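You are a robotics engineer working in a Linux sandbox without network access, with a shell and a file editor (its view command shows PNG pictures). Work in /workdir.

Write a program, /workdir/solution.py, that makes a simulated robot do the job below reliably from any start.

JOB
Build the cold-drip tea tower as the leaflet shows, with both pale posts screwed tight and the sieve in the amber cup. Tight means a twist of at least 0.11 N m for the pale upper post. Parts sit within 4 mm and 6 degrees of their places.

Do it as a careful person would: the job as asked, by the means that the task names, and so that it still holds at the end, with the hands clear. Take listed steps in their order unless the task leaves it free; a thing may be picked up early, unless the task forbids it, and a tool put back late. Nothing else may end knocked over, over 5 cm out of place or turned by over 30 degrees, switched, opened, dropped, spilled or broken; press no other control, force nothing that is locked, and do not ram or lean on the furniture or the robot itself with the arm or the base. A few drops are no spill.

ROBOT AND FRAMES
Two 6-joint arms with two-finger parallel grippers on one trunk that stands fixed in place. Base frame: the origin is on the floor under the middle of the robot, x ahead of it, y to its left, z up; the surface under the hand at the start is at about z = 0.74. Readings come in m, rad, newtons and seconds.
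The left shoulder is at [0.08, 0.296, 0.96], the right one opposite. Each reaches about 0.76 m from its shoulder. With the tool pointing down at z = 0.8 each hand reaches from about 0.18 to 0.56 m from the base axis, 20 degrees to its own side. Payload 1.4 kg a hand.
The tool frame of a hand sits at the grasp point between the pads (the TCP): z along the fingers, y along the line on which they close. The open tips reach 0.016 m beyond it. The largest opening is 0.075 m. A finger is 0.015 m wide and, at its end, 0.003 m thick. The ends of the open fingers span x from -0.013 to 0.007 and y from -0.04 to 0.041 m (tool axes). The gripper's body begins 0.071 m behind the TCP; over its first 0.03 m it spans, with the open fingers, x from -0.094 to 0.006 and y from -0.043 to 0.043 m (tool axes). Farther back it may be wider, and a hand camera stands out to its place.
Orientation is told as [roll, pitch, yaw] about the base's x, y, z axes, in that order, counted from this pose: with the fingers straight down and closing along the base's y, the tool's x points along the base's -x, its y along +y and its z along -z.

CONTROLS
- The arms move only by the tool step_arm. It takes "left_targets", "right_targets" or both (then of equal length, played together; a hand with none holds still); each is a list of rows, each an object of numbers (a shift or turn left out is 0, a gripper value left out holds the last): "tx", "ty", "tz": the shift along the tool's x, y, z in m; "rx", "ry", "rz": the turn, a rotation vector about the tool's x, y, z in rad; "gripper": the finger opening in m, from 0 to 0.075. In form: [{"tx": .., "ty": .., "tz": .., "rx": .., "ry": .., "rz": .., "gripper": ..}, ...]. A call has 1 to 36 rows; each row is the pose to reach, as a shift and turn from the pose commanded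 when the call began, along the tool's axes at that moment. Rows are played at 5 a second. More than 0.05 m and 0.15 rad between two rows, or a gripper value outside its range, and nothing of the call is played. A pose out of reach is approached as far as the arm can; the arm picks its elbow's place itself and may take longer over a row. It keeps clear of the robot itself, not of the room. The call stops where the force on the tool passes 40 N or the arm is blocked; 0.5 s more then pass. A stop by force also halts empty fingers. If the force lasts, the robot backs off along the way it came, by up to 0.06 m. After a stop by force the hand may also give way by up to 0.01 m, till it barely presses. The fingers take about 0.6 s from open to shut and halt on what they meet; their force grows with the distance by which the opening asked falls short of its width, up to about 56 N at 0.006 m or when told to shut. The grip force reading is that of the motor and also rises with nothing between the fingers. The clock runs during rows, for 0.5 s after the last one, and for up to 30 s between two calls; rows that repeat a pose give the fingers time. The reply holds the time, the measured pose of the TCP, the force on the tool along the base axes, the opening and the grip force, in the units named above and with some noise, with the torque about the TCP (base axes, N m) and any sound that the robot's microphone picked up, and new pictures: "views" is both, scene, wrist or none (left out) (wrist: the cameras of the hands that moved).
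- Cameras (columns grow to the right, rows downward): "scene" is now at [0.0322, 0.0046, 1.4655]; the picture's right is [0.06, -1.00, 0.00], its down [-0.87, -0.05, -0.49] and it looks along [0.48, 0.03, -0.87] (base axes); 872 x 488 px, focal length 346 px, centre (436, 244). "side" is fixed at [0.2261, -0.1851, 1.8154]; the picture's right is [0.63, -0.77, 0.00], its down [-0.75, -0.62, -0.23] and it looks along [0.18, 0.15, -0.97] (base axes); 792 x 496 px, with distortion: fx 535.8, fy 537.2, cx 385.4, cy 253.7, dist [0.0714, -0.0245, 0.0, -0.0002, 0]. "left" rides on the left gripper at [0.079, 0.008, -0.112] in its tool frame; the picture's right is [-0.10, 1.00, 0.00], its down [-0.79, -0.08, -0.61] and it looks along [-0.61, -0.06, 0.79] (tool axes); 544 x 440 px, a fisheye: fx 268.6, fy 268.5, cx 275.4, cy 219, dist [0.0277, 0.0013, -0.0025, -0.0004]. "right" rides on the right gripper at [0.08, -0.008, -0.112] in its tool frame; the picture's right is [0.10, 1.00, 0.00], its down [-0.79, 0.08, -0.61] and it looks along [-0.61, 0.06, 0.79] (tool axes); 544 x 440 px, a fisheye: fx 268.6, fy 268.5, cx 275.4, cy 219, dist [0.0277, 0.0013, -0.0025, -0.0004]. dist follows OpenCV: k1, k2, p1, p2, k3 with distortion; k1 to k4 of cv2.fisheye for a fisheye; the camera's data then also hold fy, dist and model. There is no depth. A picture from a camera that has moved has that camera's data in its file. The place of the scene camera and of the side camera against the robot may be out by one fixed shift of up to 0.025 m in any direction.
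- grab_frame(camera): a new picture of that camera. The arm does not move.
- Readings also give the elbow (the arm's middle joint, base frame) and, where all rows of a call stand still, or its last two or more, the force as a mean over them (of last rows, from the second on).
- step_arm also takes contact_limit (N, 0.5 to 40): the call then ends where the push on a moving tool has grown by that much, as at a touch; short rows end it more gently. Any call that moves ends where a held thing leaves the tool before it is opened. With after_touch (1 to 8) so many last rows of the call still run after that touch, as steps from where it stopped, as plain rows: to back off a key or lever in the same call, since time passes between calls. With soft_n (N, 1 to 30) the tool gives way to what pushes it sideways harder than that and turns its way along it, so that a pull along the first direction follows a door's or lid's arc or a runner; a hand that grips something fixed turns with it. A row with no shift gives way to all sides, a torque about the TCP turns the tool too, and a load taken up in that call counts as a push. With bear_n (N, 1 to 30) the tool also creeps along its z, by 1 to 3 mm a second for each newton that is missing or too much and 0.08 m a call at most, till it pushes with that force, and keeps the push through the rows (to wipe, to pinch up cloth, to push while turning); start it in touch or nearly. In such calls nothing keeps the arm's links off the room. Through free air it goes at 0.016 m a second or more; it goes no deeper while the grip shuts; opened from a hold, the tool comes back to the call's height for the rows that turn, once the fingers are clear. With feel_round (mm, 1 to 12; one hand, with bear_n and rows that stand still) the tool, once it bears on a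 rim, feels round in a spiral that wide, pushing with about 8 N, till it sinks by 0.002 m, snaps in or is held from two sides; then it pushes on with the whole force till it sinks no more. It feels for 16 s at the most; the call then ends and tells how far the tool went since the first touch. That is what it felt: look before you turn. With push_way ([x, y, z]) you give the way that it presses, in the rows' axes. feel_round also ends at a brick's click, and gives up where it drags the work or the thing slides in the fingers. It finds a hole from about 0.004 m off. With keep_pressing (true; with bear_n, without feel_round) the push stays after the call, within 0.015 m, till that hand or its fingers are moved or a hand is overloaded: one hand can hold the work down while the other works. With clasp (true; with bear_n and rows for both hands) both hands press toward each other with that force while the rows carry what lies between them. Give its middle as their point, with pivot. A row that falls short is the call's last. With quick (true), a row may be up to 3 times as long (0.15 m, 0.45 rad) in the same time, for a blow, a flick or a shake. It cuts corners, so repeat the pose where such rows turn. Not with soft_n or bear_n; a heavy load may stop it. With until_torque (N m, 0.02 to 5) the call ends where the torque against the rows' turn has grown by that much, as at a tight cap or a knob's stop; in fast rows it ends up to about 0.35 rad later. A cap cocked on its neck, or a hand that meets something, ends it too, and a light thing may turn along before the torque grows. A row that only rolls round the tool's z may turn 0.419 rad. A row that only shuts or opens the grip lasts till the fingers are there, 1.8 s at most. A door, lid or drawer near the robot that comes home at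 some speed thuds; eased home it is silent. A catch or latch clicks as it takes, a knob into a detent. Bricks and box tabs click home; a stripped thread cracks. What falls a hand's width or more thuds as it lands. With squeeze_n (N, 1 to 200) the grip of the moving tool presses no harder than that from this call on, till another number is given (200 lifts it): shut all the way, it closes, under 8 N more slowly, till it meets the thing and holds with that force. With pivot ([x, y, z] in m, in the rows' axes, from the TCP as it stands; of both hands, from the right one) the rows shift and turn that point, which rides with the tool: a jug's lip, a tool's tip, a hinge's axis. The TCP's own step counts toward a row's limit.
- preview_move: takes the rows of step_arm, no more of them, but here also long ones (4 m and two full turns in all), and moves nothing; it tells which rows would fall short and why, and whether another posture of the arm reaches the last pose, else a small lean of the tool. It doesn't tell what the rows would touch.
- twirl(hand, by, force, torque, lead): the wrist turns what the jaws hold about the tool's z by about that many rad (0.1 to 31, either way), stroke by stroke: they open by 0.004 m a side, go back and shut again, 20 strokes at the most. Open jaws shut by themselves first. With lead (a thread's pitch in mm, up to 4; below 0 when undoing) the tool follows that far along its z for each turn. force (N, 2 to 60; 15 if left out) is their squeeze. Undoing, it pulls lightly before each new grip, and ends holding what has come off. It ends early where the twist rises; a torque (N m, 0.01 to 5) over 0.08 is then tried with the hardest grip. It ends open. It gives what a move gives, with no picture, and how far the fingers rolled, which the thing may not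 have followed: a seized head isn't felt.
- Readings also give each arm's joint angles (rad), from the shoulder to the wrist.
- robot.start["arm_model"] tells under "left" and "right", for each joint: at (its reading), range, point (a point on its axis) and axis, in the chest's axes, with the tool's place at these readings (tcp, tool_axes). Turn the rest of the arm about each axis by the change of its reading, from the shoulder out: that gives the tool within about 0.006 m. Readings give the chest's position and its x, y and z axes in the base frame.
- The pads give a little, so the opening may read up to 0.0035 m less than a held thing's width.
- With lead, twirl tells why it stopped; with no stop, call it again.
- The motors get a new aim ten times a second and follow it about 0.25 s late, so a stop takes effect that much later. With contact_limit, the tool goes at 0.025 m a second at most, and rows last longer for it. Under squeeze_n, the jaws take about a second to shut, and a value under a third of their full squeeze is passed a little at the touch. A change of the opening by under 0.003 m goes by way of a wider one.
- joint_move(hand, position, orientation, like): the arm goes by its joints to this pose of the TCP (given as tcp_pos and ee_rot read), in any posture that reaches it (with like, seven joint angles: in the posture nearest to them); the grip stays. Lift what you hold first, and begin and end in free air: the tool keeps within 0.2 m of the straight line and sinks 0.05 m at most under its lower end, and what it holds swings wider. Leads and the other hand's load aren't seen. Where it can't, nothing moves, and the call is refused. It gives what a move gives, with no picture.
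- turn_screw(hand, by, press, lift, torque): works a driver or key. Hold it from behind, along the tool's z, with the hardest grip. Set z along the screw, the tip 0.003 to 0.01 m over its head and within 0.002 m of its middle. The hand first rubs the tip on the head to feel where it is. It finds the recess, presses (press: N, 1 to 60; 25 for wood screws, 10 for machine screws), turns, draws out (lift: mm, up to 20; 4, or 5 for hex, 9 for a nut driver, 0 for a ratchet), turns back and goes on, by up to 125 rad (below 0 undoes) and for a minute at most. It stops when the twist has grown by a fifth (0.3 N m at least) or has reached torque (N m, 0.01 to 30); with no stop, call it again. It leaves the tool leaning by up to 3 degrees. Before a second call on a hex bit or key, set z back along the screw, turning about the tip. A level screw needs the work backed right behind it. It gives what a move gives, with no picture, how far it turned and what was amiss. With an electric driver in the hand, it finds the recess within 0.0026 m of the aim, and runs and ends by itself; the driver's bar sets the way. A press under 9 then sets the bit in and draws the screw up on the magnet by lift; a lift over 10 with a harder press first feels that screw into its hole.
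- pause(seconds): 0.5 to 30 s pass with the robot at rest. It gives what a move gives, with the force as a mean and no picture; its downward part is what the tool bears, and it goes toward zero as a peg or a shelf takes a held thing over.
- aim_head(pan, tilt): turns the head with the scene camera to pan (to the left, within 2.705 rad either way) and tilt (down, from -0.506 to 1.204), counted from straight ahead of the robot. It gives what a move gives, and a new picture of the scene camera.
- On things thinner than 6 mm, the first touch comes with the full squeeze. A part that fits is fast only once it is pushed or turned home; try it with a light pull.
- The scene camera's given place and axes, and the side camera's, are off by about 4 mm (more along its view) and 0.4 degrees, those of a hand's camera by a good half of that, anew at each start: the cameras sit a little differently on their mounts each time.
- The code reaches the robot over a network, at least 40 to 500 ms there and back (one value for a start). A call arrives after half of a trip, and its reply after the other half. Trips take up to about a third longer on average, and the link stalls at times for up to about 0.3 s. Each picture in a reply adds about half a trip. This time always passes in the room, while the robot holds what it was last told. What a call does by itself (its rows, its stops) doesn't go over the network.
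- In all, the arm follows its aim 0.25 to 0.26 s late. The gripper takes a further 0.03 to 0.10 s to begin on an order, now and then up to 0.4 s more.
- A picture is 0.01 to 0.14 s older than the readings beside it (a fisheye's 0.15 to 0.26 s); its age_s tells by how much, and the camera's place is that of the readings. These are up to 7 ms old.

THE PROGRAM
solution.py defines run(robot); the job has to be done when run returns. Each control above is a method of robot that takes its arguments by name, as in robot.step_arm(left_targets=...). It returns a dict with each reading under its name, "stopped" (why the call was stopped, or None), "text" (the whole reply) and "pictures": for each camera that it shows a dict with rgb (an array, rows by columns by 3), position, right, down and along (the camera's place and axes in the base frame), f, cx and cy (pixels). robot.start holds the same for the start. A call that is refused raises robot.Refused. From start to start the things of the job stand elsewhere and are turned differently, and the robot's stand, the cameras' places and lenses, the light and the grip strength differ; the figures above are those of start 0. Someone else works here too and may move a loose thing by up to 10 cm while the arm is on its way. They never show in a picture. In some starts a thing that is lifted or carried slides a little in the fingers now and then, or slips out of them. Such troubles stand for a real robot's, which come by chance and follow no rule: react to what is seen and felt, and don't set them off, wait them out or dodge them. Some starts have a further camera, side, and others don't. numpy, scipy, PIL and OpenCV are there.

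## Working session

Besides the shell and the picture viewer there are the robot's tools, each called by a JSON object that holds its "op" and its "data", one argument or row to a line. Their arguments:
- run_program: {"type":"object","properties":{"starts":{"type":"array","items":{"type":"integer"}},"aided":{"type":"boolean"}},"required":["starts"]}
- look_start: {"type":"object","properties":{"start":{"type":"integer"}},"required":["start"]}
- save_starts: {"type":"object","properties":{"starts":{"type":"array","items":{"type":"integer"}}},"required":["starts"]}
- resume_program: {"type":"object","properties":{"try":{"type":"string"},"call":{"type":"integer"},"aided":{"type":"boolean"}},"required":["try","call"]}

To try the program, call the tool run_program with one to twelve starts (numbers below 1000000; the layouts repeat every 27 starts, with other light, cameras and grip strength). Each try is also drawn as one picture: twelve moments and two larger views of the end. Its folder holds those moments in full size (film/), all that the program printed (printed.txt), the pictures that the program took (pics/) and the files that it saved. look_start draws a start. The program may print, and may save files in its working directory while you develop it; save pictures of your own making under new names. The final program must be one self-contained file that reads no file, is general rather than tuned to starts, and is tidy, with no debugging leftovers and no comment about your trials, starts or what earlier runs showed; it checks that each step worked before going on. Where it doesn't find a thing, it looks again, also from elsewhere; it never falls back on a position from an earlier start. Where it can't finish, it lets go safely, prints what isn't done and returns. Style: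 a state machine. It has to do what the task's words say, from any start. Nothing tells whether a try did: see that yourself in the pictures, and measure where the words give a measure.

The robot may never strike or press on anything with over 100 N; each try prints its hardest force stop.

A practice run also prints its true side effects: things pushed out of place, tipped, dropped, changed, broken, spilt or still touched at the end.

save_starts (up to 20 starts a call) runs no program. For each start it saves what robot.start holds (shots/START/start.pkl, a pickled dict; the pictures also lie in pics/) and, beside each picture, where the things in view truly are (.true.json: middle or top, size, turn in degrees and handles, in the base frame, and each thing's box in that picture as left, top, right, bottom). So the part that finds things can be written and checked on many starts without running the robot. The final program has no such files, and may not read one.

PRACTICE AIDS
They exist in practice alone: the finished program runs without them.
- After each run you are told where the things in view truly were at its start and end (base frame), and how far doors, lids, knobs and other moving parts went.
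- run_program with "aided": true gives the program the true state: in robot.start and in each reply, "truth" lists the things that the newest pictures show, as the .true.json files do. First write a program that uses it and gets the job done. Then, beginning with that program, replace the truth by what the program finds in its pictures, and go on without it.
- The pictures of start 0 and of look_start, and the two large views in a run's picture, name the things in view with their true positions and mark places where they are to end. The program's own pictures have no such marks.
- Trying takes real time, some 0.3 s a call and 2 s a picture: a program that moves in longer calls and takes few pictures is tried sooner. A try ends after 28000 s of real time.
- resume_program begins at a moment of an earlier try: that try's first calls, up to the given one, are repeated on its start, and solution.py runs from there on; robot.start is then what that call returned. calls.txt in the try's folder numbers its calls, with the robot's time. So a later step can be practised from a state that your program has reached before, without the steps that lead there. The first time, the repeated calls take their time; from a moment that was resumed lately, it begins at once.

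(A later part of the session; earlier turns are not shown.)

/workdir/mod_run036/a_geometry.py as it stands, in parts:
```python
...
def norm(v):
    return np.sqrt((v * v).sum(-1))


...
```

```bash
cd /workdir && cat tmp/gs1.err tmp/gs2.err | grep -E "lid|sieve" | sort -k2,2 -s | cut -c1-170; cat tmp/gs1.out tmp/gs2.out | cut -c1-220
```

```text
0 lid         ((23, 8), 45) -0.65  | [((23, 8), ((-0.65), 45)), ((21, 8), ((-0.83), 45)), ((23, 5), ((-0.95), 45))]
1 lid         ((23, 8), 45) -0.56  | [((23, 8), ((-0.56), 45)), ((21, 8), ((-0.75), 45)), ((23, 5), ((-0.87), 45))]
2 lid         ((23, 8), 30) -0.47  | [((23, 8), ((-0.47), 30)), ((21, 8), ((-0.66), 30)), ((23, 5), ((-0.83), 45))]
3 lid         ((23, 8), 45) -0.52  | [((23, 8), ((-0.52), 45)), ((21, 8), ((-0.72), 45)), ((23, 5), ((-0.83), 45))]
4 lid         ((23, 8), 30) -0.54  | [((23, 8), ((-0.54), 30)), ((21, 8), ((-0.72), 30)), ((23, 5), ((-1.03), 45))]
5 lid         ((23, 8), 45) -0.48  | [((23, 8), ((-0.48), 45)), ((21, 8), ((-0.65), 45)), ((23, 5), ((-0.76), 45))]
6 lid         ((23, 8), 45) -0.53  | [((23, 8), ((-0.53), 45)), ((21, 8), ((-0.72), 45)), ((23, 5), ((-0.83), 45))]
7 lid         ((23, 8), 45) -0.80  | [((23, 8), ((-0.8), 45)), ((21, 8), ((-1.04), 45)), ((23, 5), ((-1.17), 45))]
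8 lid         ((23, 8), 45) -0.74  | [((23, 8), ((-0.74), 45)), ((21, 8), ((-0.92), 45)), ((23, 5), ((-1.04), 45))]
9 lid         ((23, 8), 45) -0.47  | [((23, 8), ((-0.47), 45)), ((21, 8), ((-0.64), 45)), ((23, 5), ((-0.75), 45))]
10 lid         ((23, 8), 45) -0.73  | [((23, 8), ((-0.73), 45)), ((21, 8), ((-0.92), 45)), ((23, 5), ((-1.04), 45))]
11 lid         ((23, 8), 45) -0.69  | [((23, 8), ((-0.69), 45)), ((21, 8), ((-0.93), 45)), ((23, 5), ((-1.06), 45))]
12 lid         ((23, 8), 45) -0.47  | [((23, 8), ((-0.47), 45)), ((21, 8), ((-0.64), 45)), ((23, 5), ((-0.75), 45))]
13 lid         ((23, 8), 45) -0.47  | [((23, 8), ((-0.47), 45)), ((21, 8), ((-0.64), 45)), ((23, 5), ((-0.75), 45))]
19 lid         ((23, 8), 45) -0.75  | [((23, 8), ((-0.75), 45)), ((21, 8), ((-0.93), 45)), ((23, 5), ((-1.06), 45))]
14 lid         ((23, 8), 45) -0.60  | [((23, 8), ((-0.6), 45)), ((21, 8), ((-0.8), 45)), ((23, 5), ((-0.91), 45))]
15 lid         ((23, 8), 45) -0.54  | [((23, 8), ((-0.54), 45)), ((21, 8), ((-0.72), 30)), ((23, 5), ((-0.85), 45))]
16 lid         ((23, 8), 30) -0.49  | [((23, 8), ((-0.49), 30)), ((21, 8), ((-0.68), 30)), ((23, 5), ((-0.82), 45))]
17 lid         ((23, 8), 45) -0.52  | [((23, 8), ((-0.52), 45)), ((21, 8), ((-0.71), 45)), ((23, 5), ((-0.83), 45))]
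18 lid         ((23, 8), 45) -0.65  | [((23, 8), ((-0.65), 45)), ((21, 8), ((-0.84), 45)), ((23, 5), ((-0.96), 45))]
20 lid         ((23, 8), 50) -0.78  | [((23, 8), ((-0.78), 50)), ((21, 8), ((-0.98), 50)), ((23, 5), ((-1.08), 50))]
21 lid         ((23, 8), 45) -1.38  | [((23, 8), ((-1.38), 45)), ((21, 8), ((-1.54), 45)), ((23, 5), ((-1.77), 45))]
22 lid         ((23, 8), 45) -0.68  | [((23, 8), ((-0.68), 45)), ((21, 8), ((-0.88), 45)), ((23, 5), ((-1.01), 45))]
23 lid         ((23, 8), 45) -0.47  | [((23, 8), ((-0.47), 45)), ((21, 8), ((-0.65), 45)), ((23, 5), ((-0.75), 45))]
24 lid         ((23, 8), 30) -0.54  | [((23, 8), ((-0.54), 30)), ((21, 8), ((-0.73), 30)), ((23, 5), ((-0.86), 45))]
25 lid         ((23, 8), 30) -0.49  | [((23, 8), ((-0.49), 30)), ((21, 8), ((-0.68), 30)), ((23, 5), ((-0.82), 45))]
26 lid         ((23, 8), 30) -0.46  | [((23, 8), ((-0.46), 30)), ((21, 8), ((-0.65), 30)), ((23, 5), ((-0.88), 45))]
0 sieve       ((43, 7), 45) -0.68  | [((43, 7), ((-0.68), 45)), ((43, 3), ((-0.88), 45)), ((42, 10.5), ((-1.1), 45))]
1 sieve       ((43, 7), 45) -1.21  | [((43, 7), ((-1.21), 45)), ((42, 10.5), ((-1.25), 55)), ((43, 3), ((-1.51), 45))]
2 sieve       ((43, 7), 45) -0.67  | [((43, 7), ((-0.67), 45)), ((43, 3), ((-0.89), 45)), ((42, 10.5), ((-1.09), 45))]
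3 sieve       ((43, 7), 30) -0.43  | [((43, 7), ((-0.43), 30)), ((43, 3), ((-0.61), 30)), ((42, 10.5), ((-0.85), 35)), (('top', 50), ((-2.15), 0)), (('top', 46), ((-2.19)
4 sieve       ((43, 7), 45) -0.45  | [((43, 7), ((-0.45), 45)), ((43, 3), ((-0.63), 45)), ((42, 10.5), ((-0.89), 35))]
5 sieve       ((43, 7), 45) -0.46  | [((43, 7), ((-0.46), 45)), ((43, 3), ((-0.63), 45)), ((42, 10.5), ((-0.88), 35))]
6 sieve       ((43, 7), 30) -0.44  | [((43, 7), ((-0.44), 30)), ((43, 3), ((-0.61), 45)), ((42, 10.5), ((-0.86), 35))]
7 sieve       ((43, 7), 30) -0.41  | [((43, 7), ((-0.41), 30)), ((43, 3), ((-0.6), 30)), (('top', 50), ((-0.69), 0)), (('top', 46), ((-0.83), 0)), ((42, 10.5), ((-0.88), 
8 sieve       ((43, 7), 45) -0.50  | [((43, 7), ((-0.5), 45)), ((43, 3), ((-0.69), 45)), ((42, 10.5), ((-0.93), 45))]
9 sieve       ((43, 7), 45) -0.67  | [((43, 7), ((-0.67), 45)), ((43, 3), ((-0.85), 45)), ((42, 10.5), ((-1.07), 45))]
10 sieve       ((43, 7), 45) -0.47  | [((43, 7), ((-0.47), 45)), ((43, 3), ((-0.64), 45)), ((42, 10.5), ((-0.92), 45))]
11 sieve       ((43, 7), 45) -0.44  | [((43, 7), ((-0.44), 45)), ((43, 3), ((-0.62), 45)), ((42, 10.5), ((-0.87), 35))]
12 sieve       ((43, 7), 45) -0.82  | [((43, 7), ((-0.82), 45)), ((43, 3), ((-1.08), 45)), ((42, 10.5), ((-1.21), 45))]
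13 sieve       ((43, 7), 15) -0.52  | [((43, 7), ((-0.52), 15)), ((43, 3), ((-0.67), 15)), ((42, 10.5), ((-1.16), 35)), (('top', 50), ((-1.6), 0)), (('top', 46), ((-1.63)
19 sieve       ((42, 10.5), 55) -1.65  | [((42, 10.5), ((-1.65), 55)), ((43, 7), ((-1.85), 60))]
14 sieve       ((43, 7), 45) -0.46  | [((43, 7), ((-0.46), 45)), ((43, 3), ((-0.64), 45)), ((42, 10.5), ((-0.9), 45))]
15 sieve       ((43, 7), 30) -0.42  | [((43, 7), ((-0.42), 30)), ((43, 3), ((-0.6), 30)), ((42, 10.5), ((-0.85), 35))]
16 sieve       ((43, 7), 45) -0.99  | [((43, 7), ((-0.99), 45)), ((43, 3), ((-1.2), 45)), ((42, 10.5), ((-1.41), 45)), (('top', 50), ((-2.0), 0)), (('top', 46), ((-2.06),
17 sieve       ((43, 7), 30) -0.45  | [((43, 7), ((-0.45), 30)), ((43, 3), ((-0.63), 30)), ((42, 10.5), ((-0.87), 35))]
18 sieve       ((43, 7), 45) -0.50  | [((43, 7), ((-0.5), 45)), ((43, 3), ((-0.67), 45)), ((42, 10.5), ((-0.94), 45))]
20 sieve       ((43, 7), 45) -0.68  | [((43, 7), ((-0.68), 45)), ((43, 3), ((-0.9), 45)), ((42, 10.5), ((-1.1), 45))]
21 sieve       ((43, 7), 30) -0.43  | [((43, 7), ((-0.43), 30)), ((43, 3), ((-0.61), 45)), ((42, 10.5), ((-0.85), 35)), (('top', 50), ((-1.92), 0)), (('top', 46), ((-1.97
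22 sieve       ((43, 7), 30) -0.48  | [((43, 7), ((-0.48), 30)), ((43, 3), ((-0.66), 30)), ((42, 10.5), ((-0.91), 35))]
23 sieve       ((43, 7), 30) -0.44  | [((43, 7), ((-0.44), 30)), ((43, 3), ((-0.62), 45)), ((42, 10.5), ((-0.86), 35))]
24 sieve       ((43, 7), 45) -0.44  | [((43, 7), ((-0.44), 45)), ((43, 3), ((-0.61), 45)), ((42, 10.5), ((-0.88), 35))]
25 sieve       ((43, 7), 30) -0.49  | [((43, 7), ((-0.49), 30)), ((43, 3), ((-0.67), 15)), ((42, 10.5), ((-1.02), 35))]
26 sieve       ((43, 7), 30) -0.40  | [((43, 7), ((-0.4), 30)), ((43, 3), ((-0.58), 30)), ((42, 10.5), ((-0.84), 35)), (('top', 50), ((-1.25), 0)), (('top', 46), ((-1.41)
0 left 0 t879 cpu22 r-0.4 l-0.4 l-0.5 l-0.7 l-0.4 l-0.5 l-0.6 r-0.6 l-1.9 r-0.5 l-0.6 ['left 0.506 90 60', 'right 0.392 90 75'] []
1 left 0 t875 cpu22 l-0.3 l-0.4 l-0.4 l-0.5 l-0.5 l-0.4 l-1.1 l-1.2 l-0.8 r-0.6 l-0.5 ['left 0.101 90 60', 'left 0.502 90 60'] []
2 left 0 t843 cpu22 r-0.4 l-0.4 l-0.4 l-0.4 l-0.4 l-0.4 r-0.6 r-0.6 l-0.5 l-0.4 l-0.4 ['left 0.48 90 45', 'left 0.502 90 45'] []
3 left 0 t854 cpu24 r-0.4 l-0.4 l-0.4 l-0.4 l-0.4 l-0.4 r-0.6 r-0.4 l-0.4 r-0.4 l-0.5 ['left 0.503 90 45', 'right 0.717 135 30'] []
4 left 0 t821 cpu24 r-0.3 l-0.4 l-0.4 l-0.4 l-0.4 l-0.4 r-0.6 r-0.4 l-0.9 r-0.4 r-0.5 ['left 0.492 90 45', 'left 0.484 180 15'] []
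5 left 0 t838 cpu26 r-0.4 l-0.4 l-0.4 l-0.4 l-0.4 l-0.4 r-0.6 r-0.4 l-0.5 l-0.4 r-0.4 ['right 0.494 90 60', 'left 0.603 180 15'] []
6 left 0 t847 cpu26 l-0.3 l-0.4 l-0.4 l-0.4 l-0.4 l-0.4 l-0.6 l-0.4 l-0.7 r-0.4 r-0.5 ['right 0.491 90 60', 'left 0.505 90 60'] []
7 left 0 t817 cpu22 l-0.4 l-0.5 l-0.5 l-0.4 l-0.4 l-0.4 l-1 l-0.4 l-0.6 r-0.9 l-0.8 ['left 0.835 180 0', 'left 0.843 180 0'] []
8 left 0 t862 cpu19 l-0.4 l-0.4 l-0.5 l-0.5 l-0.4 l-0.6 r-0.6 r-0.5 l-0.7 r-0.4 l-0.7 ['left 0.5 90 60', 'right 0.244 90 60'] []
9 left 0 t843 cpu19 r-0.3 l-0.4 l-0.4 l-0.5 l-0.4 l-0.4 l-0.6 r-0.6 l-0.7 r-0.4 r-0.4 ['left 0.504 90 60', 'left 0.505 90 60'] []
10 left 0 t856 cpu18 r-0.4 l-0.4 l-0.5 l-0.5 l-0.4 l-0.8 r-0.6 r-0.4 l-1.2 r-1.0 r-0.7 ['left 0.5 90 60', 'right 0.477 90 60'] []
11 left 0 t857 cpu23 r-0.4 l-0.4 l-0.4 r-0.9 l-0.5 l-0.4 l-0.7 r-0.4 l-2.3 r-0.4 r-0.6 ['right 0.704 135 60', 'left 0.503 90 60'] []
12 left 0 t896 cpu22 r-0.4 l-0.4 l-0.4 l-0.4 l-0.4 l-0.4 l-1.1 r-0.8 l-1.0 r-0.4 l-0.4 ['left 0.501 90 45', 'left -0.182 45 60'] []
13 left 0 t887 cpu20 l-0.4 l-0.4 l-0.4 l-0.4 l-0.4 l-0.4 l-0.7 l-0.5 l-0.6 l-0.4 l-0.4 ['left 0.476 90 45', 'left 0.503 90 45'] []
19 left 0 t870 cpu24 l-0.3 l-0.4 l-0.4 l-0.5 l-0.4 l-0.4 l-0.6 l-1.6 l-0.6 l-0.4 l-0.7 ['left 0.339 90 45', 'left 0.505 90 60'] []
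14 left 0 t845 cpu23 l-0.3 l-0.4 l-0.4 l-0.4 l-0.4 l-0.4 l-0.6 r-0.4 l-0.8 r-0.7 r-0.6 ['left 0.504 90 45', 'left 0.877 225 0'] []
15 left 0 t910 cpu29 r-0.4 l-0.4 l-0.4 l-0.4 l-0.4 l-0.4 r-0.6 r-0.4 l-2.6* l-0.5 l-1.9 r-0.5 ['right 0.486 90 45', 'left 0.501 90 45'] []
16 left 0 t815 cpu23 r-0.4 l-0.4 l-0.4 l-0.4 l-0.4 l-0.4 r-0.6 r-0.9 l-0.8 r-0.4 r-0.4 ['right 0.499 90 45', 'left 0.553 180 15'] []
17 left 0 t860 cpu26 r-0.4 l-0.4 l-0.4 l-0.4 l-0.4 l-0.4 l-0.6 r-0.4 r-0.5 r-0.4 r-0.5 ['right 0.725 135 60', 'left 0.502 90 60'] []
18 left 0 t853 cpu24 r-0.4 l-0.4 l-0.4 l-0.4 l-0.4 l-0.4 l-0.8 r-0.4 l-0.7 r-0.4 r-0.6 ['left 0.448 90 45', 'right 0.0497 90 30'] []
20 left 0 t843 cpu20 l-0.4 l-0.4 l-0.5 l-0.6 l-0.5 l-0.6 r-0.6 r-0.6 l-1.9 r-0.5 r-0.7 ['left 0.467 90 60', 'right 0.116 90 60'] []
21 left 0 t875 cpu21 l-0.4 l-0.4 l-0.4 l-0.4 l-0.4 l-0.4 l-1.4 l-0.4 l-0.7 r-0.4 l-1.3 ['left 0.502 90 45', 'right 0.488 90 60'] []
22 left 0 t907 cpu18 r-0.6 l-0.4 l-0.4 l-0.4 l-0.4 l-0.4 r-0.6 r-0.4 l-0.6 r-0.4 r-0.6 ['right 0.499 90 45', 'left -0.212 45 60'] []
23 left 0 t836 cpu19 r-0.3 l-0.4 l-0.4 l-0.4 l-0.4 l-0.4 l-2.0 r-0.4 l-0.5 r-0.5 r-0.4 ['right 0.484 135 60', 'left 0.504 90 45'] []
24 left 0 t874 cpu23 l-0.3 l-0.4 l-0.4 l-0.4 l-0.4 l-0.4 r-0.6 r-0.4 l-0.7 r-0.8 l-0.5 ['left 0.478 90 45', 'left 0.504 90 45'] []
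25 left 0 t888 cpu22 l-0.3 l-0.4 l-0.4 l-0.4 l-0.4 l-0.4 r-0.7 l-0.4 l-0.6 l-0.4 l-0.4 ['left 0.468 90 45', 'left 0.505 90 45'] []
26 left 0 t808 cpu23 r-0.7 l-0.4 l-0.4 l-0.4 l-0.4 l-0.4 r-0.6 r-0.4 l-1.0 r-0.4 r-0.4 ['left 0.94 225 0', 'left 0.62 180 15'] []
```

```bash
cd /workdir && cmp solution.py solution_033.py && echo "solution.py is still the tested file"; diff -r -x __pycache__ mod mod_run033; python3 build.py solution_036.py && cp -r mod mod_run036 && cp solution_036.py solution.py && python3 -c "
import solution; print('imports fine')"; diff solution_033.py solution.py | wc -l; python3 -c "
L=[19,14,15,18,23,21,1,12,22,26,3,17]
print([2997+27*(i)+l for i,l in enumerate(L)], [(2997+27*i+l)%27 for i,l in enumerate(L)])"
```

```text
solution.py is still the tested file
diff -r -x __pycache__ mod/b_parts.py mod_run033/b_parts.py
22,29d21
< def by_wall(width, heights, near_rim):
<     """Manners of gripping a vessel. The less of the pads lies on its wall, the more a manner costs."""
<     low = near_rim - 8
<     return (grips(width, heights) + grips(width, (low + 2,), (3,), tilts=STRETCHED, cost=0.1)
<             + grips(width, (low,), (8,), tilts=STRETCHED, cost=0.3)
<             + grips(width, (near_rim,), (8,), tilts=STRETCHED, cost=0.7))
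< 
< 
67c59
<     return part(shape, by_wall(54, (32, 44), 50))
---
>     return part(shape, grips(54, (32, 44)) + grips(54, (44, 50), (8,), tilts=STRETCHED))
76c68
<     return part(shape, by_wall(53, (38, 47), 52))
---
>     return part(shape, grips(53, (38, 47)) + grips(53, (44, 52), (8,), tilts=STRETCHED))
85c77
<     return part(shape, by_wall(57.5, (42, 54), 64))
---
>     return part(shape, grips(57.5, (42, 54)) + grips(57.5, (52, 64), (8,), tilts=STRETCHED))
used once: survey
used once: choose
used once: deliver
used once: inspect
used once: screw
used once: give_up
long lines [] lines 2274
imports fine
21
[3016, 3038, 3066, 3096, 3128, 3153, 3160, 3198, 3235, 3266, 3270, 3311] [19, 14, 15, 18, 23, 21, 1, 12, 22, 26, 3, 17]
```

{"op": "run_program", "data": {
  "starts": [3016,3038,3066,3096,3128,3153,3160,3198,3235,3266,3270,3311],
  "aided": false
}}

```text
start 3016: the program ran to its end; ended at 1316 s after 697 calls; force stops 0; side effects: none; picture: runs/036_start3016/film.png
truly, at the start (base frame, m): tower plinth middle [0.564, 0.171, 0.755], turned -66.0 degrees; dark lower post middle [0.581, 0.527, 0.811], turned -90.0 degrees; dark lower post middle [0.581, 0.467, 0.811], turned -90.0 degrees; wooden yoke middle [0.371, 0.267, 0.746], turned 112.0 degrees; wooden yoke middle [0.516, 0.467, 0.754], turned -90.0 degrees; glass beaker middle [0.399, 0.072, 0.769], turned -167.0 degrees; amber brewing cup middle [0.438, -0.104, 0.778], turned -107.0 degrees; steel sieve middle [0.65, -0.045, 0.765], turned -64.0 degrees; blue water flask middle [0.338, -0.17, 0.776], turned 120.0 degrees; wooden flask lid middle [0.461, -0.206, 0.762], turned 73.0 degrees; pale upper post middle [0.581, 0.397, 0.795], turned 90.0 degrees;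 pale upper post middle [0.581, 0.337, 0.795], turned 90.0 degrees; glassware board middle [0.482, -0.12, 0.75], turned -95.0 degrees; post board middle [0.516, 0.432, 0.753], turned -90.0 degrees
truly, at the end (base frame, m): tower plinth middle [0.564, 0.171, 0.755], turned -66.0 degrees; dark lower post middle [0.589, 0.114, 0.81], turned -157.0 degrees; dark lower post middle [0.538, 0.227, 0.81], turned -67.0 degrees; wooden yoke middle [0.564, 0.17, 0.852], turned 115.0 degrees; wooden yoke middle [0.564, 0.17, 0.942], turned 114.0 degrees; glass beaker middle [0.564, 0.171, 0.795], turned -150.0 degrees; amber brewing cup middle [0.563, 0.171, 0.866], turned -45.0 degrees; steel sieve middle [0.562, 0.171, 0.887], turned -24.0 degrees; blue water flask middle [0.565, 0.17, 0.961], turned 158.0 degrees; wooden flask lid middle [0.566, 0.17, 1.005], turned 83.0 degrees; pale upper post middle [0.589, 0.114, 0.905], turned 57.0 degrees; pale upper post middle [0.538, 0.227, 0.905], turned 68.0 degrees; post board middle [0.516, 0.432, 0.753], turned -90.0 degrees
done: beaker
done: first dark post
done: second dark post
done: lower yoke
done: first pale post
done: second pale post
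done: amber cup
done: sieve
done: upper yoke
done: blue flask
done: lid

start 3038: the program ran to its end; ended at 1102 s after 618 calls; force stops 0; side effects: none; picture: runs/036_start3038/film.png
truly, at the start (base frame, m): tower plinth middle [0.347, 0.115, 0.755], turned 2.0 degrees; dark lower post middle [0.466, 0.449, 0.811], turned -100.0 degrees; dark lower post middle [0.455, 0.39, 0.811], turned -100.0 degrees; wooden yoke middle [0.657, 0.198, 0.746], turned -104.0 degrees; wooden yoke middle [0.391, 0.401, 0.754], turned -100.0 degrees; glass beaker middle [0.287, -0.02, 0.769], turned 41.0 degrees; amber brewing cup middle [0.568, 0.022, 0.77], turned 44.0 degrees; steel sieve middle [0.485, -0.371, 0.765], turned -150.0 degrees; blue water flask middle [0.402, -0.42, 0.769], turned 1.0 degrees; wooden flask lid middle [0.542, -0.115, 0.756], turned 102.0 degrees; pale upper post middle [0.443, 0.321, 0.795], turned 80.0 degrees; pale upper post middle [0.433, 0.262, 0.795], turned 80.0 degrees; post board middle [0.385, 0.367, 0.753], turned -100.0 degrees; glassware board middle [0.416, -0.208, 0.75], turned -90.0 degrees
truly, at the end (base frame, m): tower plinth middle [0.347, 0.115, 0.755], turned 2.0 degrees; dark lower post middle [0.285, 0.113, 0.81], turned 180.0 degrees; dark lower post middle [0.409, 0.117, 0.81], turned -180.0 degrees; wooden yoke middle [0.347, 0.115, 0.942], turned -178.0 degrees; wooden yoke middle [0.347, 0.115, 0.852], turned -178.0 degrees; glass beaker middle [0.347, 0.117, 0.795], turned 39.0 degrees; amber brewing cup middle [0.347, 0.114, 0.866], turned 121.0 degrees; steel sieve middle [0.347, 0.114, 0.887], turned -25.0 degrees; blue water flask middle [0.347, 0.115, 0.961], turned 159.0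 degrees; wooden flask lid middle [0.346, 0.115, 1.005], turned 140.0 degrees; pale upper post middle [0.409, 0.117, 0.905], turned 47.0 degrees; pale upper post middle [0.285, 0.113, 0.905], turned 90.0 degrees; post board middle [0.385, 0.367, 0.753], turned -100.0 degrees; glassware board middle [0.416, -0.208, 0.75], turned -90.0 degrees
done: beaker
done: first dark post
done: second dark post
done: lower yoke
done: first pale post
done: second pale post
done: amber cup
done: sieve
done: upper yoke
done: blue flask
done: lid

start 3066: the program ran to its end; ended at 1431 s after 710 calls; force stops 0; side effects: none; picture: runs/036_start3066/film.png
truly, at the start (base frame, m): tower plinth middle [0.427, -0.036, 0.755], turned -67.0 degrees; dark lower post middle [0.431, 0.327, 0.811], turned -90.0 degrees; dark lower post middle [0.431, 0.267, 0.811], turned -90.0 degrees; wooden yoke middle [0.191, 0.177, 0.746], turned 108.0 degrees; wooden yoke middle [0.366, 0.267, 0.754], turned -90.0 degrees; glass beaker middle [0.262, -0.369, 0.777], turned -77.0 degrees; amber brewing cup middle [0.514, -0.232, 0.77], turned -125.0 degrees; steel sieve middle [0.523, -0.45, 0.765], turned 68.0 degrees; blue water flask middle [0.205, -0.115, 0.768], turned 86.0 degrees; wooden flask lid middle [0.367, -0.469, 0.756], turned -88.0 degrees; pale upper post middle [0.431, 0.197, 0.795], turned 90.0 degrees; pale upper post middle [0.431, 0.137, 0.795], turned 90.0 degrees; glassware board middle [0.308, -0.313, 0.75], turned -81.0 degrees; post board middle [0.366, 0.232, 0.753], turned -90.0 degrees; tower leaflet middle [0.687, -0.212, 0.873], turned -86.0 degrees
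truly, at the end (base frame, m): tower plinth middle [0.427, -0.036, 0.755], turned -67.0 degrees; dark lower post middle [0.403, 0.021, 0.81], turned -159.0 degrees; dark lower post middle [0.451, -0.093, 0.81], turned -159.0 degrees; wooden yoke middle [0.427, -0.035, 0.942], turned -67.0 degrees; wooden yoke middle [0.427, -0.036, 0.852], turned -67.0 degrees; glass beaker middle [0.427, -0.035, 0.795], turned 165.0 degrees; amber brewing cup middle [0.427, -0.036, 0.866], turned -167.0 degrees; steel sieve middle [0.426, -0.035, 0.887], turned 110.0 degrees; blue water flask middle [0.428, -0.035, 0.961], turned 2.0 degrees; wooden flask lid middle [0.427, -0.035, 1.005], turned 27.0 degrees; pale upper post middle [0.403, 0.021, 0.905], turned 81.0 degrees; pale upper post middle [0.451, -0.093, 0.905], turned 24.0 degrees; glassware board middle [0.308, -0.313, 0.75], turned -81.0 degrees; post board middle [0.366, 0.232, 0.753], turned -90.0 degrees
done: beaker
done: first dark post
done: second dark post
done: lower yoke
done: first pale post
done: second pale post
done: amber cup
done: sieve
done: upper yoke
done: blue flask
done: lid

start 3096: the program ran to its end; ended at 1244 s after 657 calls; force stops 0; side effects: none; picture: runs/036_start3096/film.png
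truly, at the start (base frame, m): tower plinth middle [0.388, -0.063, 0.755], turned 168.0 degrees; dark lower post middle [0.531, 0.327, 0.811], turned -90.0 degrees; dark lower post middle [0.531, 0.267, 0.811], turned -90.0 degrees; wooden yoke middle [0.328, 0.262, 0.746], turned 102.0 degrees; wooden yoke middle [0.463, 0.191, 0.754], turned 93.0 degrees; glass beaker middle [0.595, -0.454, 0.769], turned -174.0 degrees; amber brewing cup middle [0.675, 0.098, 0.77], turned 113.0 degrees; steel sieve middle [0.558, -0.071, 0.765], turned -21.0 degrees; blue water flask middle [0.463, -0.337, 0.784], turned 108.0 degrees; wooden flask lid middle [0.638, -0.303, 0.754], turned -44.0 degrees; pale upper post middle [0.531, 0.197, 0.795], turned 90.0 degrees; pale upper post middle [0.531, 0.137, 0.795], turned 90.0 degrees; glassware board middle [0.414, -0.315, 0.75], turned -77.0 degrees; post board middle [0.466, 0.232, 0.753], turned -90.0 degrees
truly, at the end (base frame, m): tower plinth middle [0.388, -0.063, 0.755], turned 168.0 degrees; dark lower post middle [0.449, -0.076, 0.81], turned 166.0 degrees; dark lower post middle [0.328, -0.05, 0.81], turned 167.0 degrees; wooden yoke middle [0.388, -0.062, 0.852], turned -12.0 degrees; wooden yoke middle [0.388, -0.062, 0.942], turned -12.0 degrees; glass beaker middle [0.389, -0.062, 0.795], turned -99.0 degrees; amber brewing cup middle [0.388, -0.063, 0.866], turned 25.0 degrees; steel sieve middle [0.388, -0.062, 0.887], turned -4.0 degrees; blue water flask middle [0.389, -0.062, 0.961], turned 145.0 degrees; wooden flask lid middle [0.389, -0.062, 1.005], turned 31.0 degrees; pale upper post middle [0.328, -0.05, 0.905], turned 17.0 degrees; pale upper post middle [0.449, -0.076, 0.905], turned 32.0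 degrees; glassware board middle [0.414, -0.315, 0.75], turned -77.0 degrees; post board middle [0.466, 0.232, 0.753], turned -90.0 degrees
done: beaker
done: first dark post
done: second dark post
done: lower yoke
done: first pale post
done: second pale post
done: amber cup
done: sieve
done: upper yoke
done: blue flask
done: lid

start 3128: the program ran to its end; ended at 1159 s after 651 calls; force stops 0; side effects: none; picture: runs/036_start3128/film.png
truly, at the start (base frame, m): tower plinth middle [0.431, 0.021, 0.755], turned -49.0 degrees; dark lower post middle [0.556, 0.377, 0.811], turned -100.0 degrees; dark lower post middle [0.546, 0.318, 0.811], turned -100.0 degrees; wooden yoke middle [0.409, 0.27, 0.754], turned -100.0 degrees; wooden yoke middle [0.482, 0.329, 0.754], turned -100.0 degrees; glass beaker middle [0.55, -0.438, 0.769], turned 14.0 degrees; amber brewing cup middle [0.707, 0.02, 0.77], turned -37.0 degrees; steel sieve middle [0.35, -0.154, 0.765], turned 131.0 degrees; blue water flask middle [0.661, -0.24, 0.776], turned 71.0 degrees; wooden flask lid middle [0.447, -0.33, 0.762], turned -163.0 degrees; pale upper post middle [0.534, 0.249, 0.795], turned 80.0 degrees; pale upper post middle [0.524, 0.189, 0.795], turned 80.0 degrees; post board middle [0.476, 0.294, 0.753], turned -100.0 degrees; glassware board middle [0.516, -0.258, 0.75], turned -90.0 degrees
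truly, at the end (base frame, m): tower plinth middle [0.431, 0.021, 0.755], turned -49.0 degrees; dark lower post middle [0.39, 0.068, 0.81], turned 129.0 degrees; dark lower post middle [0.472, -0.026, 0.81], turned -141.0 degrees; wooden yoke middle [0.431, 0.021, 0.942], turned -49.0 degrees; wooden yoke middle [0.431, 0.021, 0.852], turned -49.0 degrees; glass beaker middle [0.432, 0.022, 0.795], turned 49.0 degrees; amber brewing cup middle [0.431, 0.021, 0.866], turned 18.0 degrees; steel sieve middle [0.431, 0.021, 0.887], turned 89.0 degrees; blue water flask middle [0.431, 0.021, 0.961], turned 109.0 degrees; wooden flask lid middle [0.43, 0.021, 1.005], turned -62.0 degrees; pale upper post middle [0.39, 0.068, 0.905], turned 39.0 degrees; pale upper post middle [0.472, -0.026, 0.905], turned 42.0 degrees; post board middle [0.476, 0.294, 0.753], turned -100.0 degrees; glassware board middle [0.516, -0.258, 0.75], turned -90.0 degrees
done: beaker
done: first dark post
done: second dark post
done: lower yoke
done: first pale post
done: second pale post
done: amber cup
done: sieve
done: upper yoke
done: blue flask
done: lid

start 3153: the program ran to its end; ended at 1203 s after 677 calls; force stops 0; side effects: none; picture: runs/036_start3153/film.png
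truly, at the start (base frame, m): tower plinth middle [0.41, 0.069, 0.755], turned 100.0 degrees; dark lower post middle [0.366, 0.437, 0.811], turned -82.0 degrees; dark lower post middle [0.374, 0.377, 0.811], turned -82.0 degrees; wooden yoke middle [0.616, 0.422, 0.746], turned -90.0 degrees; wooden yoke middle [0.31, 0.369, 0.754], turned -82.0 degrees; glass beaker middle [0.23, 0.036, 0.769], turned 89.0 degrees; amber brewing cup middle [0.205, -0.042, 0.77], turned -110.0 degrees; steel sieve middle [0.35, -0.132, 0.773], turned 115.0 degrees; blue water flask middle [0.517, -0.249, 0.776], turned -38.0 degrees; wooden flask lid middle [0.204, -0.22, 0.754], turned 112.0 degrees; pale upper post middle [0.384, 0.308, 0.795], turned 98.0 degrees; pale upper post middle [0.392, 0.249, 0.795], turned 98.0 degrees; post board middle [0.315, 0.334, 0.753], turned -82.0 degrees; glassware board middle [0.366, -0.208, 0.75], turned -90.0 degrees
truly, at the end (base frame, m): tower plinth middle [0.41, 0.069, 0.755], turned 100.0 degrees; dark lower post middle [0.421, 0.008, 0.81], turned -82.0 degrees; dark lower post middle [0.4, 0.13, 0.81], turned -82.0 degrees; wooden yoke middle [0.41, 0.07, 0.942], turned -80.0 degrees; wooden yoke middle [0.41, 0.069, 0.852], turned -80.0 degrees; glass beaker middle [0.41, 0.069, 0.795], turned 121.0 degrees; amber brewing cup middle [0.41, 0.07, 0.866], turned 32.0 degrees; steel sieve middle [0.411, 0.07, 0.887], turned 178.0 degrees; blue water flask middle [0.41, 0.07, 0.961], turned 22.0 degrees; wooden flask lid middle [0.411, 0.07, 1.005], turned -142.0 degrees; pale upper post middle [0.4, 0.13, 0.905], turned 6.0 degrees; pale upper post middle [0.421, 0.008, 0.905], turned -3.0 degrees; post board middle [0.315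, 0.334, 0.753], turned -82.0 degrees; glassware board middle [0.366, -0.208, 0.75], turned -90.0 degrees
done: beaker
done: first dark post
done: second dark post
done: lower yoke
done: first pale post
done: second pale post
done: amber cup
done: sieve
done: upper yoke
done: blue flask
trouble: the way to the lid is not free
done: lid

start 3160: the program ran to its end; ended at 1247 s after 678 calls; force stops 0; side effects: none; picture: runs/036_start3160/film.png
truly, at the start (base frame, m): tower plinth middle [0.556, 0.113, 0.755], turned 23.0 degrees; dark lower post middle [0.515, 0.492, 0.811], turned -103.0 degrees; dark lower post middle [0.501, 0.434, 0.811], turned -103.0 degrees; wooden yoke middle [0.324, 0.177, 0.746], turned 88.0 degrees; wooden yoke middle [0.431, 0.421, 0.754], turned 78.0 degrees; glass beaker middle [0.33, 0.045, 0.769], turned 70.0 degrees; amber brewing cup middle [0.64, -0.079, 0.77], turned -12.0 degrees; steel sieve middle [0.444, -0.245, 0.773], turned 74.0 degrees; blue water flask middle [0.522, -0.327, 0.776], turned -167.0 degrees; wooden flask lid middle [0.335, -0.125, 0.754], turned 73.0 degrees; pale upper post middle [0.485, 0.366, 0.795], turned 77.0 degrees; pale upper post middle [0.472, 0.307, 0.795], turned 77.0 degrees; glassware board middle [0.466, -0.158, 0.75], turned -90.0 degrees; post board middle [0.43, 0.414, 0.753], turned -103.0 degrees
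truly, at the end (base frame, m): tower plinth middle [0.556, 0.113, 0.755], turned 23.0 degrees; dark lower post middle [0.499, 0.089, 0.81], turned -159.0 degrees; dark lower post middle [0.613, 0.137, 0.81], turned -158.0 degrees; wooden yoke middle [0.556, 0.112, 0.852], turned -157.0 degrees; wooden yoke middle [0.555, 0.114, 0.942], turned 23.0 degrees; glass beaker middle [0.555, 0.113, 0.795], turned 146.0 degrees; amber brewing cup middle [0.556, 0.113, 0.866], turned -50.0 degrees; steel sieve middle [0.556, 0.113, 0.887], turned 44.0 degrees; blue water flask middle [0.556, 0.114, 0.961], turned -157.0 degrees; wooden flask lid middle [0.556, 0.115, 1.005], turned 104.0 degrees; pale upper post middle [0.499, 0.089, 0.905], turned 8.0 degrees; pale upper post middle [0.613, 0.137, 0.905], turned 6.0 degrees; post board middle [0.43, 0.414, 0.753], turned -103.0 degrees; glassware board middle [0.466, -0.158, 0.75], turned -90.0 degrees
done: beaker
done: first dark post
trouble: not where it was: sieve
done: second dark post
done: lower yoke
done: first pale post
done: second pale post
done: amber cup
done: sieve
done: upper yoke
done: blue flask
done: lid

start 3198: the program ran to its end; ended at 1190 s after 709 calls; force stops 0; side effects: none; picture: runs/036_start3198/film.png
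truly, at the start (base frame, m): tower plinth middle [0.474, 0.085, 0.755], turned -152.0 degrees; dark lower post middle [0.481, 0.477, 0.811], turned -90.0 degrees; dark lower post middle [0.481, 0.417, 0.811], turned -90.0 degrees; wooden yoke middle [0.281, 0.405, 0.746], turned -101.0 degrees; wooden yoke middle [0.399, 0.415, 0.754], turned -113.0 degrees; glass beaker middle [0.484, -0.092, 0.777], turned -172.0 degrees; amber brewing cup middle [0.587, -0.146, 0.77], turned 176.0 degrees; steel sieve middle [0.59, -0.284, 0.765], turned 146.0 degrees; blue water flask middle [0.434, -0.277, 0.784], turned -4.0 degrees; wooden flask lid middle [0.348, -0.187, 0.762], turned 14.0 degrees; pale upper post middle [0.481, 0.347, 0.795], turned 90.0 degrees; pale upper post middle [0.481, 0.287, 0.795], turned 90.0 degrees; glassware board middle [0.416, -0.158, 0.75], turned -90.0 degrees; post board middle [0.416, 0.382, 0.753], turned -90.0 degrees
truly, at the end (base frame, m): tower plinth middle [0.474, 0.085, 0.755], turned -152.0 degrees; dark lower post middle [0.419, 0.056, 0.81], turned -153.0 degrees; dark lower post middle [0.528, 0.115, 0.81], turned -154.0 degrees; wooden yoke middle [0.474, 0.086, 0.942], turned -152.0 degrees; wooden yoke middle [0.473, 0.085, 0.852], turned -152.0 degrees; glass beaker middle [0.473, 0.084, 0.795], turned -132.0 degrees; amber brewing cup middle [0.472, 0.085, 0.866], turned -148.0 degrees; steel sieve middle [0.473, 0.086, 0.887], turned -157.0 degrees; blue water flask middle [0.474, 0.086, 0.961], turned -11.0 degrees; wooden flask lid middle [0.475, 0.086, 1.005], turned -24.0 degrees; pale upper post middle [0.528, 0.115, 0.905], turned 11.0 degrees; pale upper post middle [0.419, 0.056, 0.905], turned 45.0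 degrees; post board middle [0.416, 0.382, 0.753], turned -90.0 degrees; glassware board middle [0.416, -0.158, 0.75], turned -90.0 degrees
done: beaker
done: first dark post
done: second dark post
done: lower yoke
done: first pale post
done: second pale post
done: amber cup
done: sieve
done: upper yoke
done: blue flask
done: lid

start 3235: the program ran to its end; ended at 1131 s after 669 calls; force stops 0; side effects: none; picture: runs/036_start3235/film.png
truly, at the start (base frame, m): tower plinth middle [0.41, 0.03, 0.755], turned 174.0 degrees; dark lower post middle [0.509, 0.4, 0.811], turned -100.0 degrees; dark lower post middle [0.498, 0.341, 0.811], turned -100.0 degrees; wooden yoke middle [0.405, 0.369, 0.754], turned 125.0 degrees; wooden yoke middle [0.626, 0.311, 0.746], turned 74.0 degrees; glass beaker middle [0.624, -0.071, 0.769], turned 94.0 degrees; amber brewing cup middle [0.418, -0.303, 0.778], turned 78.0 degrees; steel sieve middle [0.32, -0.267, 0.765], turned -66.0 degrees; blue water flask middle [0.534, -0.085, 0.784], turned 83.0 degrees; wooden flask lid middle [0.627, -0.236, 0.754], turned 180.0 degrees; pale upper post middle [0.487, 0.272, 0.795], turned 80.0 degrees; pale upper post middle [0.477, 0.213, 0.795], turned 80.0 degrees; glassware board middle [0.466, -0.208, 0.75], turned -90.0 degrees; post board middle [0.428, 0.317, 0.753], turned -100.0 degrees
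truly, at the end (base frame, m): tower plinth middle [0.41, 0.03, 0.755], turned 174.0 degrees; dark lower post middle [0.348, 0.036, 0.81], turned 173.0 degrees; dark lower post middle [0.472, 0.024, 0.81], turned 173.0 degrees; wooden yoke middle [0.41, 0.03, 0.852], turned 174.0 degrees; wooden yoke middle [0.41, 0.031, 0.942], turned -6.0 degrees; glass beaker middle [0.409, 0.032, 0.795], turned 112.0 degrees; amber brewing cup middle [0.41, 0.029, 0.866], turned 97.0 degrees; steel sieve middle [0.411, 0.029, 0.887], turned -57.0 degrees; blue water flask middle [0.411, 0.031, 0.961], turned 104.0 degrees; wooden flask lid middle [0.411, 0.031, 1.005], turned 160.0 degrees; pale upper post middle [0.472, 0.024, 0.905], turned 86.0 degrees; pale upper post middle [0.348, 0.036, 0.905], turned 25.0 degrees; post board middle [0.428, 0.317, 0.753], turned -100.0 degrees; glassware board middle [0.466, -0.208, 0.75], turned -90.0 degrees
trouble: not where it was: beaker
done: beaker
done: first dark post
done: second dark post
done: lower yoke
done: first pale post
done: second pale post
done: amber cup
done: sieve
done: upper yoke
done: blue flask
done: lid

start 3266: the program ran to its end; ended at 1080 s after 621 calls; force stops 0; side effects: none; picture: runs/036_start3266/film.png
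truly, at the start (base frame, m): tower plinth middle [0.258, 0.052, 0.755], turned -180.0 degrees; dark lower post middle [0.411, 0.401, 0.811], turned -90.0 degrees; dark lower post middle [0.411, 0.341, 0.811], turned -90.0 degrees; wooden yoke middle [0.283, 0.271, 0.754], turned -90.0 degrees; wooden yoke middle [0.454, 0.103, 0.746], turned 175.0 degrees; glass beaker middle [0.201, -0.055, 0.769], turned -74.0 degrees; amber brewing cup middle [0.539, -0.023, 0.77], turned -89.0 degrees; steel sieve middle [0.506, -0.119, 0.765], turned -108.0 degrees; blue water flask middle [0.395, -0.446, 0.776], turned 155.0 degrees; wooden flask lid middle [0.301, -0.086, 0.754], turned -44.0 degrees; pale upper post middle [0.41, 0.271, 0.795], turned 90.0 degrees; pale upper post middle [0.41, 0.211, 0.795], turned 90.0 degrees; post board middle [0.346, 0.306, 0.753], turned -90.0 degrees; glassware board middle [0.342, -0.282, 0.75], turned -90.0 degrees
truly, at the end (base frame, m): tower plinth middle [0.258, 0.052, 0.755], turned -180.0 degrees; dark lower post middle [0.32, 0.052, 0.81], turned 178.0 degrees; dark lower post middle [0.196, 0.052, 0.81], turned -2.0 degrees; wooden yoke middle [0.258, 0.052, 0.942], turned 0.0 degrees; wooden yoke middle [0.258, 0.052, 0.852], turned -180.0 degrees; glass beaker middle [0.258, 0.05, 0.795], turned -51.0 degrees; amber brewing cup middle [0.258, 0.052, 0.866], turned -141.0 degrees; steel sieve middle [0.259, 0.052, 0.887], turned -48.0 degrees; blue water flask middle [0.258, 0.052, 0.961], turned -68.0 degrees; wooden flask lid middle [0.258, 0.052, 1.005], turned -94.0 degrees; pale upper post middle [0.196, 0.052, 0.905], turned 44.0 degrees; pale upper post middle [0.32, 0.052, 0.905], turned 74.0 degrees;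 post board middle [0.346, 0.306, 0.753], turned -90.0 degrees; glassware board middle [0.342, -0.282, 0.75], turned -90.0 degrees
done: beaker
done: first dark post
done: second dark post
trouble: not where it was: yoke
done: lower yoke
done: first pale post
done: second pale post
done: amber cup
done: sieve
done: upper yoke
done: blue flask
done: lid

start 3270: the program ran to its end; ended at 1092 s after 640 calls; force stops 0; side effects: none; picture: runs/036_start3270/film.png
truly, at the start (base frame, m): tower plinth middle [0.315, 0.029, 0.755], turned 3.0 degrees; dark lower post middle [0.479, 0.369, 0.811], turned -95.0 degrees; dark lower post middle [0.474, 0.31, 0.811], turned -95.0 degrees; wooden yoke middle [0.379, 0.28, 0.754], turned 67.0 degrees; wooden yoke middle [0.513, 0.049, 0.746], turned -21.0 degrees; glass beaker middle [0.277, -0.353, 0.769], turned -7.0 degrees; amber brewing cup middle [0.518, -0.415, 0.77], turned -105.0 degrees; steel sieve middle [0.558, -0.134, 0.765], turned -15.0 degrees; blue water flask middle [0.537, -0.329, 0.776], turned -80.0 degrees; wooden flask lid middle [0.268, -0.238, 0.754], turned -1.0 degrees; pale upper post middle [0.467, 0.24, 0.795], turned 85.0 degrees; pale upper post middle [0.461, 0.18, 0.795], turned 85.0 degrees; post board middle [0.406, 0.281, 0.753], turned -95.0 degrees; glassware board middle [0.416, -0.258, 0.75], turned -90.0 degrees
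truly, at the end (base frame, m): tower plinth middle [0.315, 0.029, 0.755], turned 3.0 degrees; dark lower post middle [0.377, 0.031, 0.81], turned -180.0 degrees; dark lower post middle [0.253, 0.026, 0.81], turned -179.0 degrees; wooden yoke middle [0.315, 0.028, 0.852], turned 4.0 degrees; wooden yoke middle [0.314, 0.029, 0.942], turned 3.0 degrees; glass beaker middle [0.314, 0.029, 0.795], turned -98.0 degrees; amber brewing cup middle [0.314, 0.028, 0.866], turned -44.0 degrees; steel sieve middle [0.315, 0.029, 0.887], turned 52.0 degrees; blue water flask middle [0.315, 0.029, 0.961], turned -27.0 degrees; wooden flask lid middle [0.315, 0.029, 1.005], turned 43.0 degrees; pale upper post middle [0.253, 0.026, 0.905], turned 18.0 degrees; pale upper post middle [0.377, 0.031, 0.905], turned 29.0 degrees; post board middle [0.406, 0.281, 0.753], turned -95.0 degrees; glassware board middle [0.416, -0.258, 0.75], turned -90.0 degrees
done: beaker
done: first dark post
done: second dark post
done: lower yoke
done: first pale post
done: second pale post
done: amber cup
done: sieve
done: upper yoke
done: blue flask
done: lid

start 3311: the program ran to its end; ended at 1283 s after 640 calls; force stops 0; side effects: none; picture: runs/036_start3311/film.png
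truly, at the start (base frame, m): tower plinth middle [0.438, -0.006, 0.755], turned -83.0 degrees; dark lower post middle [0.45, 0.373, 0.811], turned -93.0 degrees; dark lower post middle [0.447, 0.313, 0.811], turned -93.0 degrees; wooden yoke middle [0.267, 0.017, 0.746], turned 139.0 degrees; wooden yoke middle [0.382, 0.317, 0.754], turned -93.0 degrees; glass beaker middle [0.583, -0.057, 0.769], turned 52.0 degrees; amber brewing cup middle [0.275, -0.136, 0.77], turned -54.0 degrees; steel sieve middle [0.571, -0.212, 0.765], turned 54.0 degrees; blue water flask middle [0.463, -0.176, 0.784], turned 137.0 degrees; wooden flask lid middle [0.472, -0.431, 0.754], turned 150.0 degrees; pale upper post middle [0.443, 0.243, 0.795], turned 87.0 degrees; pale upper post middle [0.44, 0.183, 0.795], turned 87.0 degrees; glassware board middle [0.416, -0.258, 0.75], turned -90.0 degrees; post board middle [0.38, 0.282, 0.753], turned -93.0 degrees; tower leaflet middle [0.741, -0.217, 0.873], turned -91.0 degrees
truly, at the end (base frame, m): tower plinth middle [0.438, -0.006, 0.755], turned -83.0 degrees; dark lower post middle [0.445, -0.067, 0.81], turned -84.0 degrees; dark lower post middle [0.43, 0.056, 0.81], turned -85.0 degrees; wooden yoke middle [0.438, -0.006, 0.942], turned 97.0 degrees; wooden yoke middle [0.437, -0.006, 0.852], turned -83.0 degrees; glass beaker middle [0.439, -0.004, 0.795], turned 83.0 degrees; amber brewing cup middle [0.436, -0.006, 0.866], turned -80.0 degrees; steel sieve middle [0.436, -0.005, 0.887], turned 36.0 degrees; blue water flask middle [0.438, -0.006, 0.961], turned 105.0 degrees; wooden flask lid middle [0.438, -0.006, 1.005], turned 154.0 degrees; pale upper post middle [0.43, 0.056, 0.905], turned 80.0 degrees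; pale upper post middle [0.445, -0.067, 0.905], turned -7.0 degrees; post board middle [0.38, 0.282, 0.753], turned -93.0 degrees; glassware board middle [0.416, -0.258, 0.75], turned -90.0 degrees
done: beaker
done: first dark post
done: second dark post
done: lower yoke
done: first pale post
done: second pale post
done: amber cup
done: sieve
done: upper yoke
done: blue flask
done: lid
```

```bash
cd /workdir && python3 - <<'E'
import numpy as np
# true end middles (mm) copied from the run's report: plinth x,y,turn; dark x2; yokes x2; beaker, cup, sieve, flask, lid; pale x2
R={3016:((564,171,-66),[(589,114),(538,227)],[(564,170),(564,170),(564,171),(563,171),(562,171),(565,170),(566,170)]),
3038:((347,115,2),[(285,113),(409,117)],[(347,115),(347,115),(347,117),(347,114),(347,114),(347,115),(346,115)]),
3066:((427,-36,-67),[(403,21),(451,-93)],[(427,-35),(427,-36),(427,-35),(427,-36),(426,-35),(428,-35),(427,-35)]),
3096:((388,-63,168),[(449,-76),(328,-50)],[(388,-62),(388,-62),(389,-62),(388,-63),(388,-62),(389,-62),(389,-62)]),
3128:((431,21,-49),[(390,68),(472,-26)],[(431,21),(431,21),(432,22),(431,21),(431,21),(431,21),(430,21)]),
3153:((410,69,100),[(421,8),(400,130)],[(410,70),(410,69),(410,69),(410,70),(411,70),(410,70),(411,70)]),
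3160:((556,113,23),[(499,89),(613,137)],[(556,112),(555,114),(555,113),(556,113),(556,113),(556,114),(556,115)]),
3198:((474,85,-152),[(419,56),(528,115)],[(474,86),(473,85),(473,84),(472,85),(473,86),(474,86),(475,86)]),
3235:((410,30,174),[(348,36),(472,24)],[(410,30),(410,31),(409,32),(410,29),(411,29),(411,31),(411,31)]),
3266:((258,52,-180),[(320,52),(196,52)],[(258,52),(258,52),(258,50),(258,52),(259,52),(258,52),(258,52)]),
3270:((315,29,3),[(377,31),(253,26)],[(315,28),(314,29),(314,29),(314,28),(315,29),(315,29),(315,29)]),
3311:((438,-6,-83),[(445,-67),(430,56)],[(438,-6),(437,-6),(439,-4),(436,-6),(436,-5),(438,-6),(438,-6)])}
for k,((x,y,a),posts,mid) in R.items():
    c=np.array([x,y]); u=62*np.array([np.cos(np.radians(a)),np.sin(np.radians(a))])
    print(k,'posts %.1f mm'%max(min(np.linalg.norm(np.array(p)-c-s*u) for s in(1,-1)) for p in posts),'centre parts %.1f mm'%max(np.linalg.norm(np.array(p)-c) for p in mid))
L=[0,2,4,5,6,8,9,10,11,16,20,25]
print([4050+27*i+l for i,l in enumerate(L)],[(4050+27*i+l)%27 for i,l in enumerate(L)])
E
```

```text
3016 posts 1.0 mm centre parts 2.2 mm
3038 posts 0.2 mm centre parts 2.0 mm
3066 posts 0.2 mm centre parts 1.4 mm
3096 posts 0.7 mm centre parts 1.4 mm
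3128 posts 0.4 mm centre parts 1.4 mm
3153 posts 0.8 mm centre parts 1.4 mm
3160 posts 0.2 mm centre parts 2.0 mm
3198 posts 1.2 mm centre parts 2.0 mm
3235 posts 0.6 mm centre parts 2.2 mm
3266 posts 0.0 mm centre parts 2.0 mm
3270 posts 1.2 mm centre parts 1.4 mm
3311 posts 0.8 mm centre parts 2.2 mm
[4050, 4079, 4108, 4136, 4164, 4193, 4221, 4249, 4277, 4309, 4340, 4372] [0, 2, 4, 5, 6, 8, 9, 10, 11, 16, 20, 25]
```

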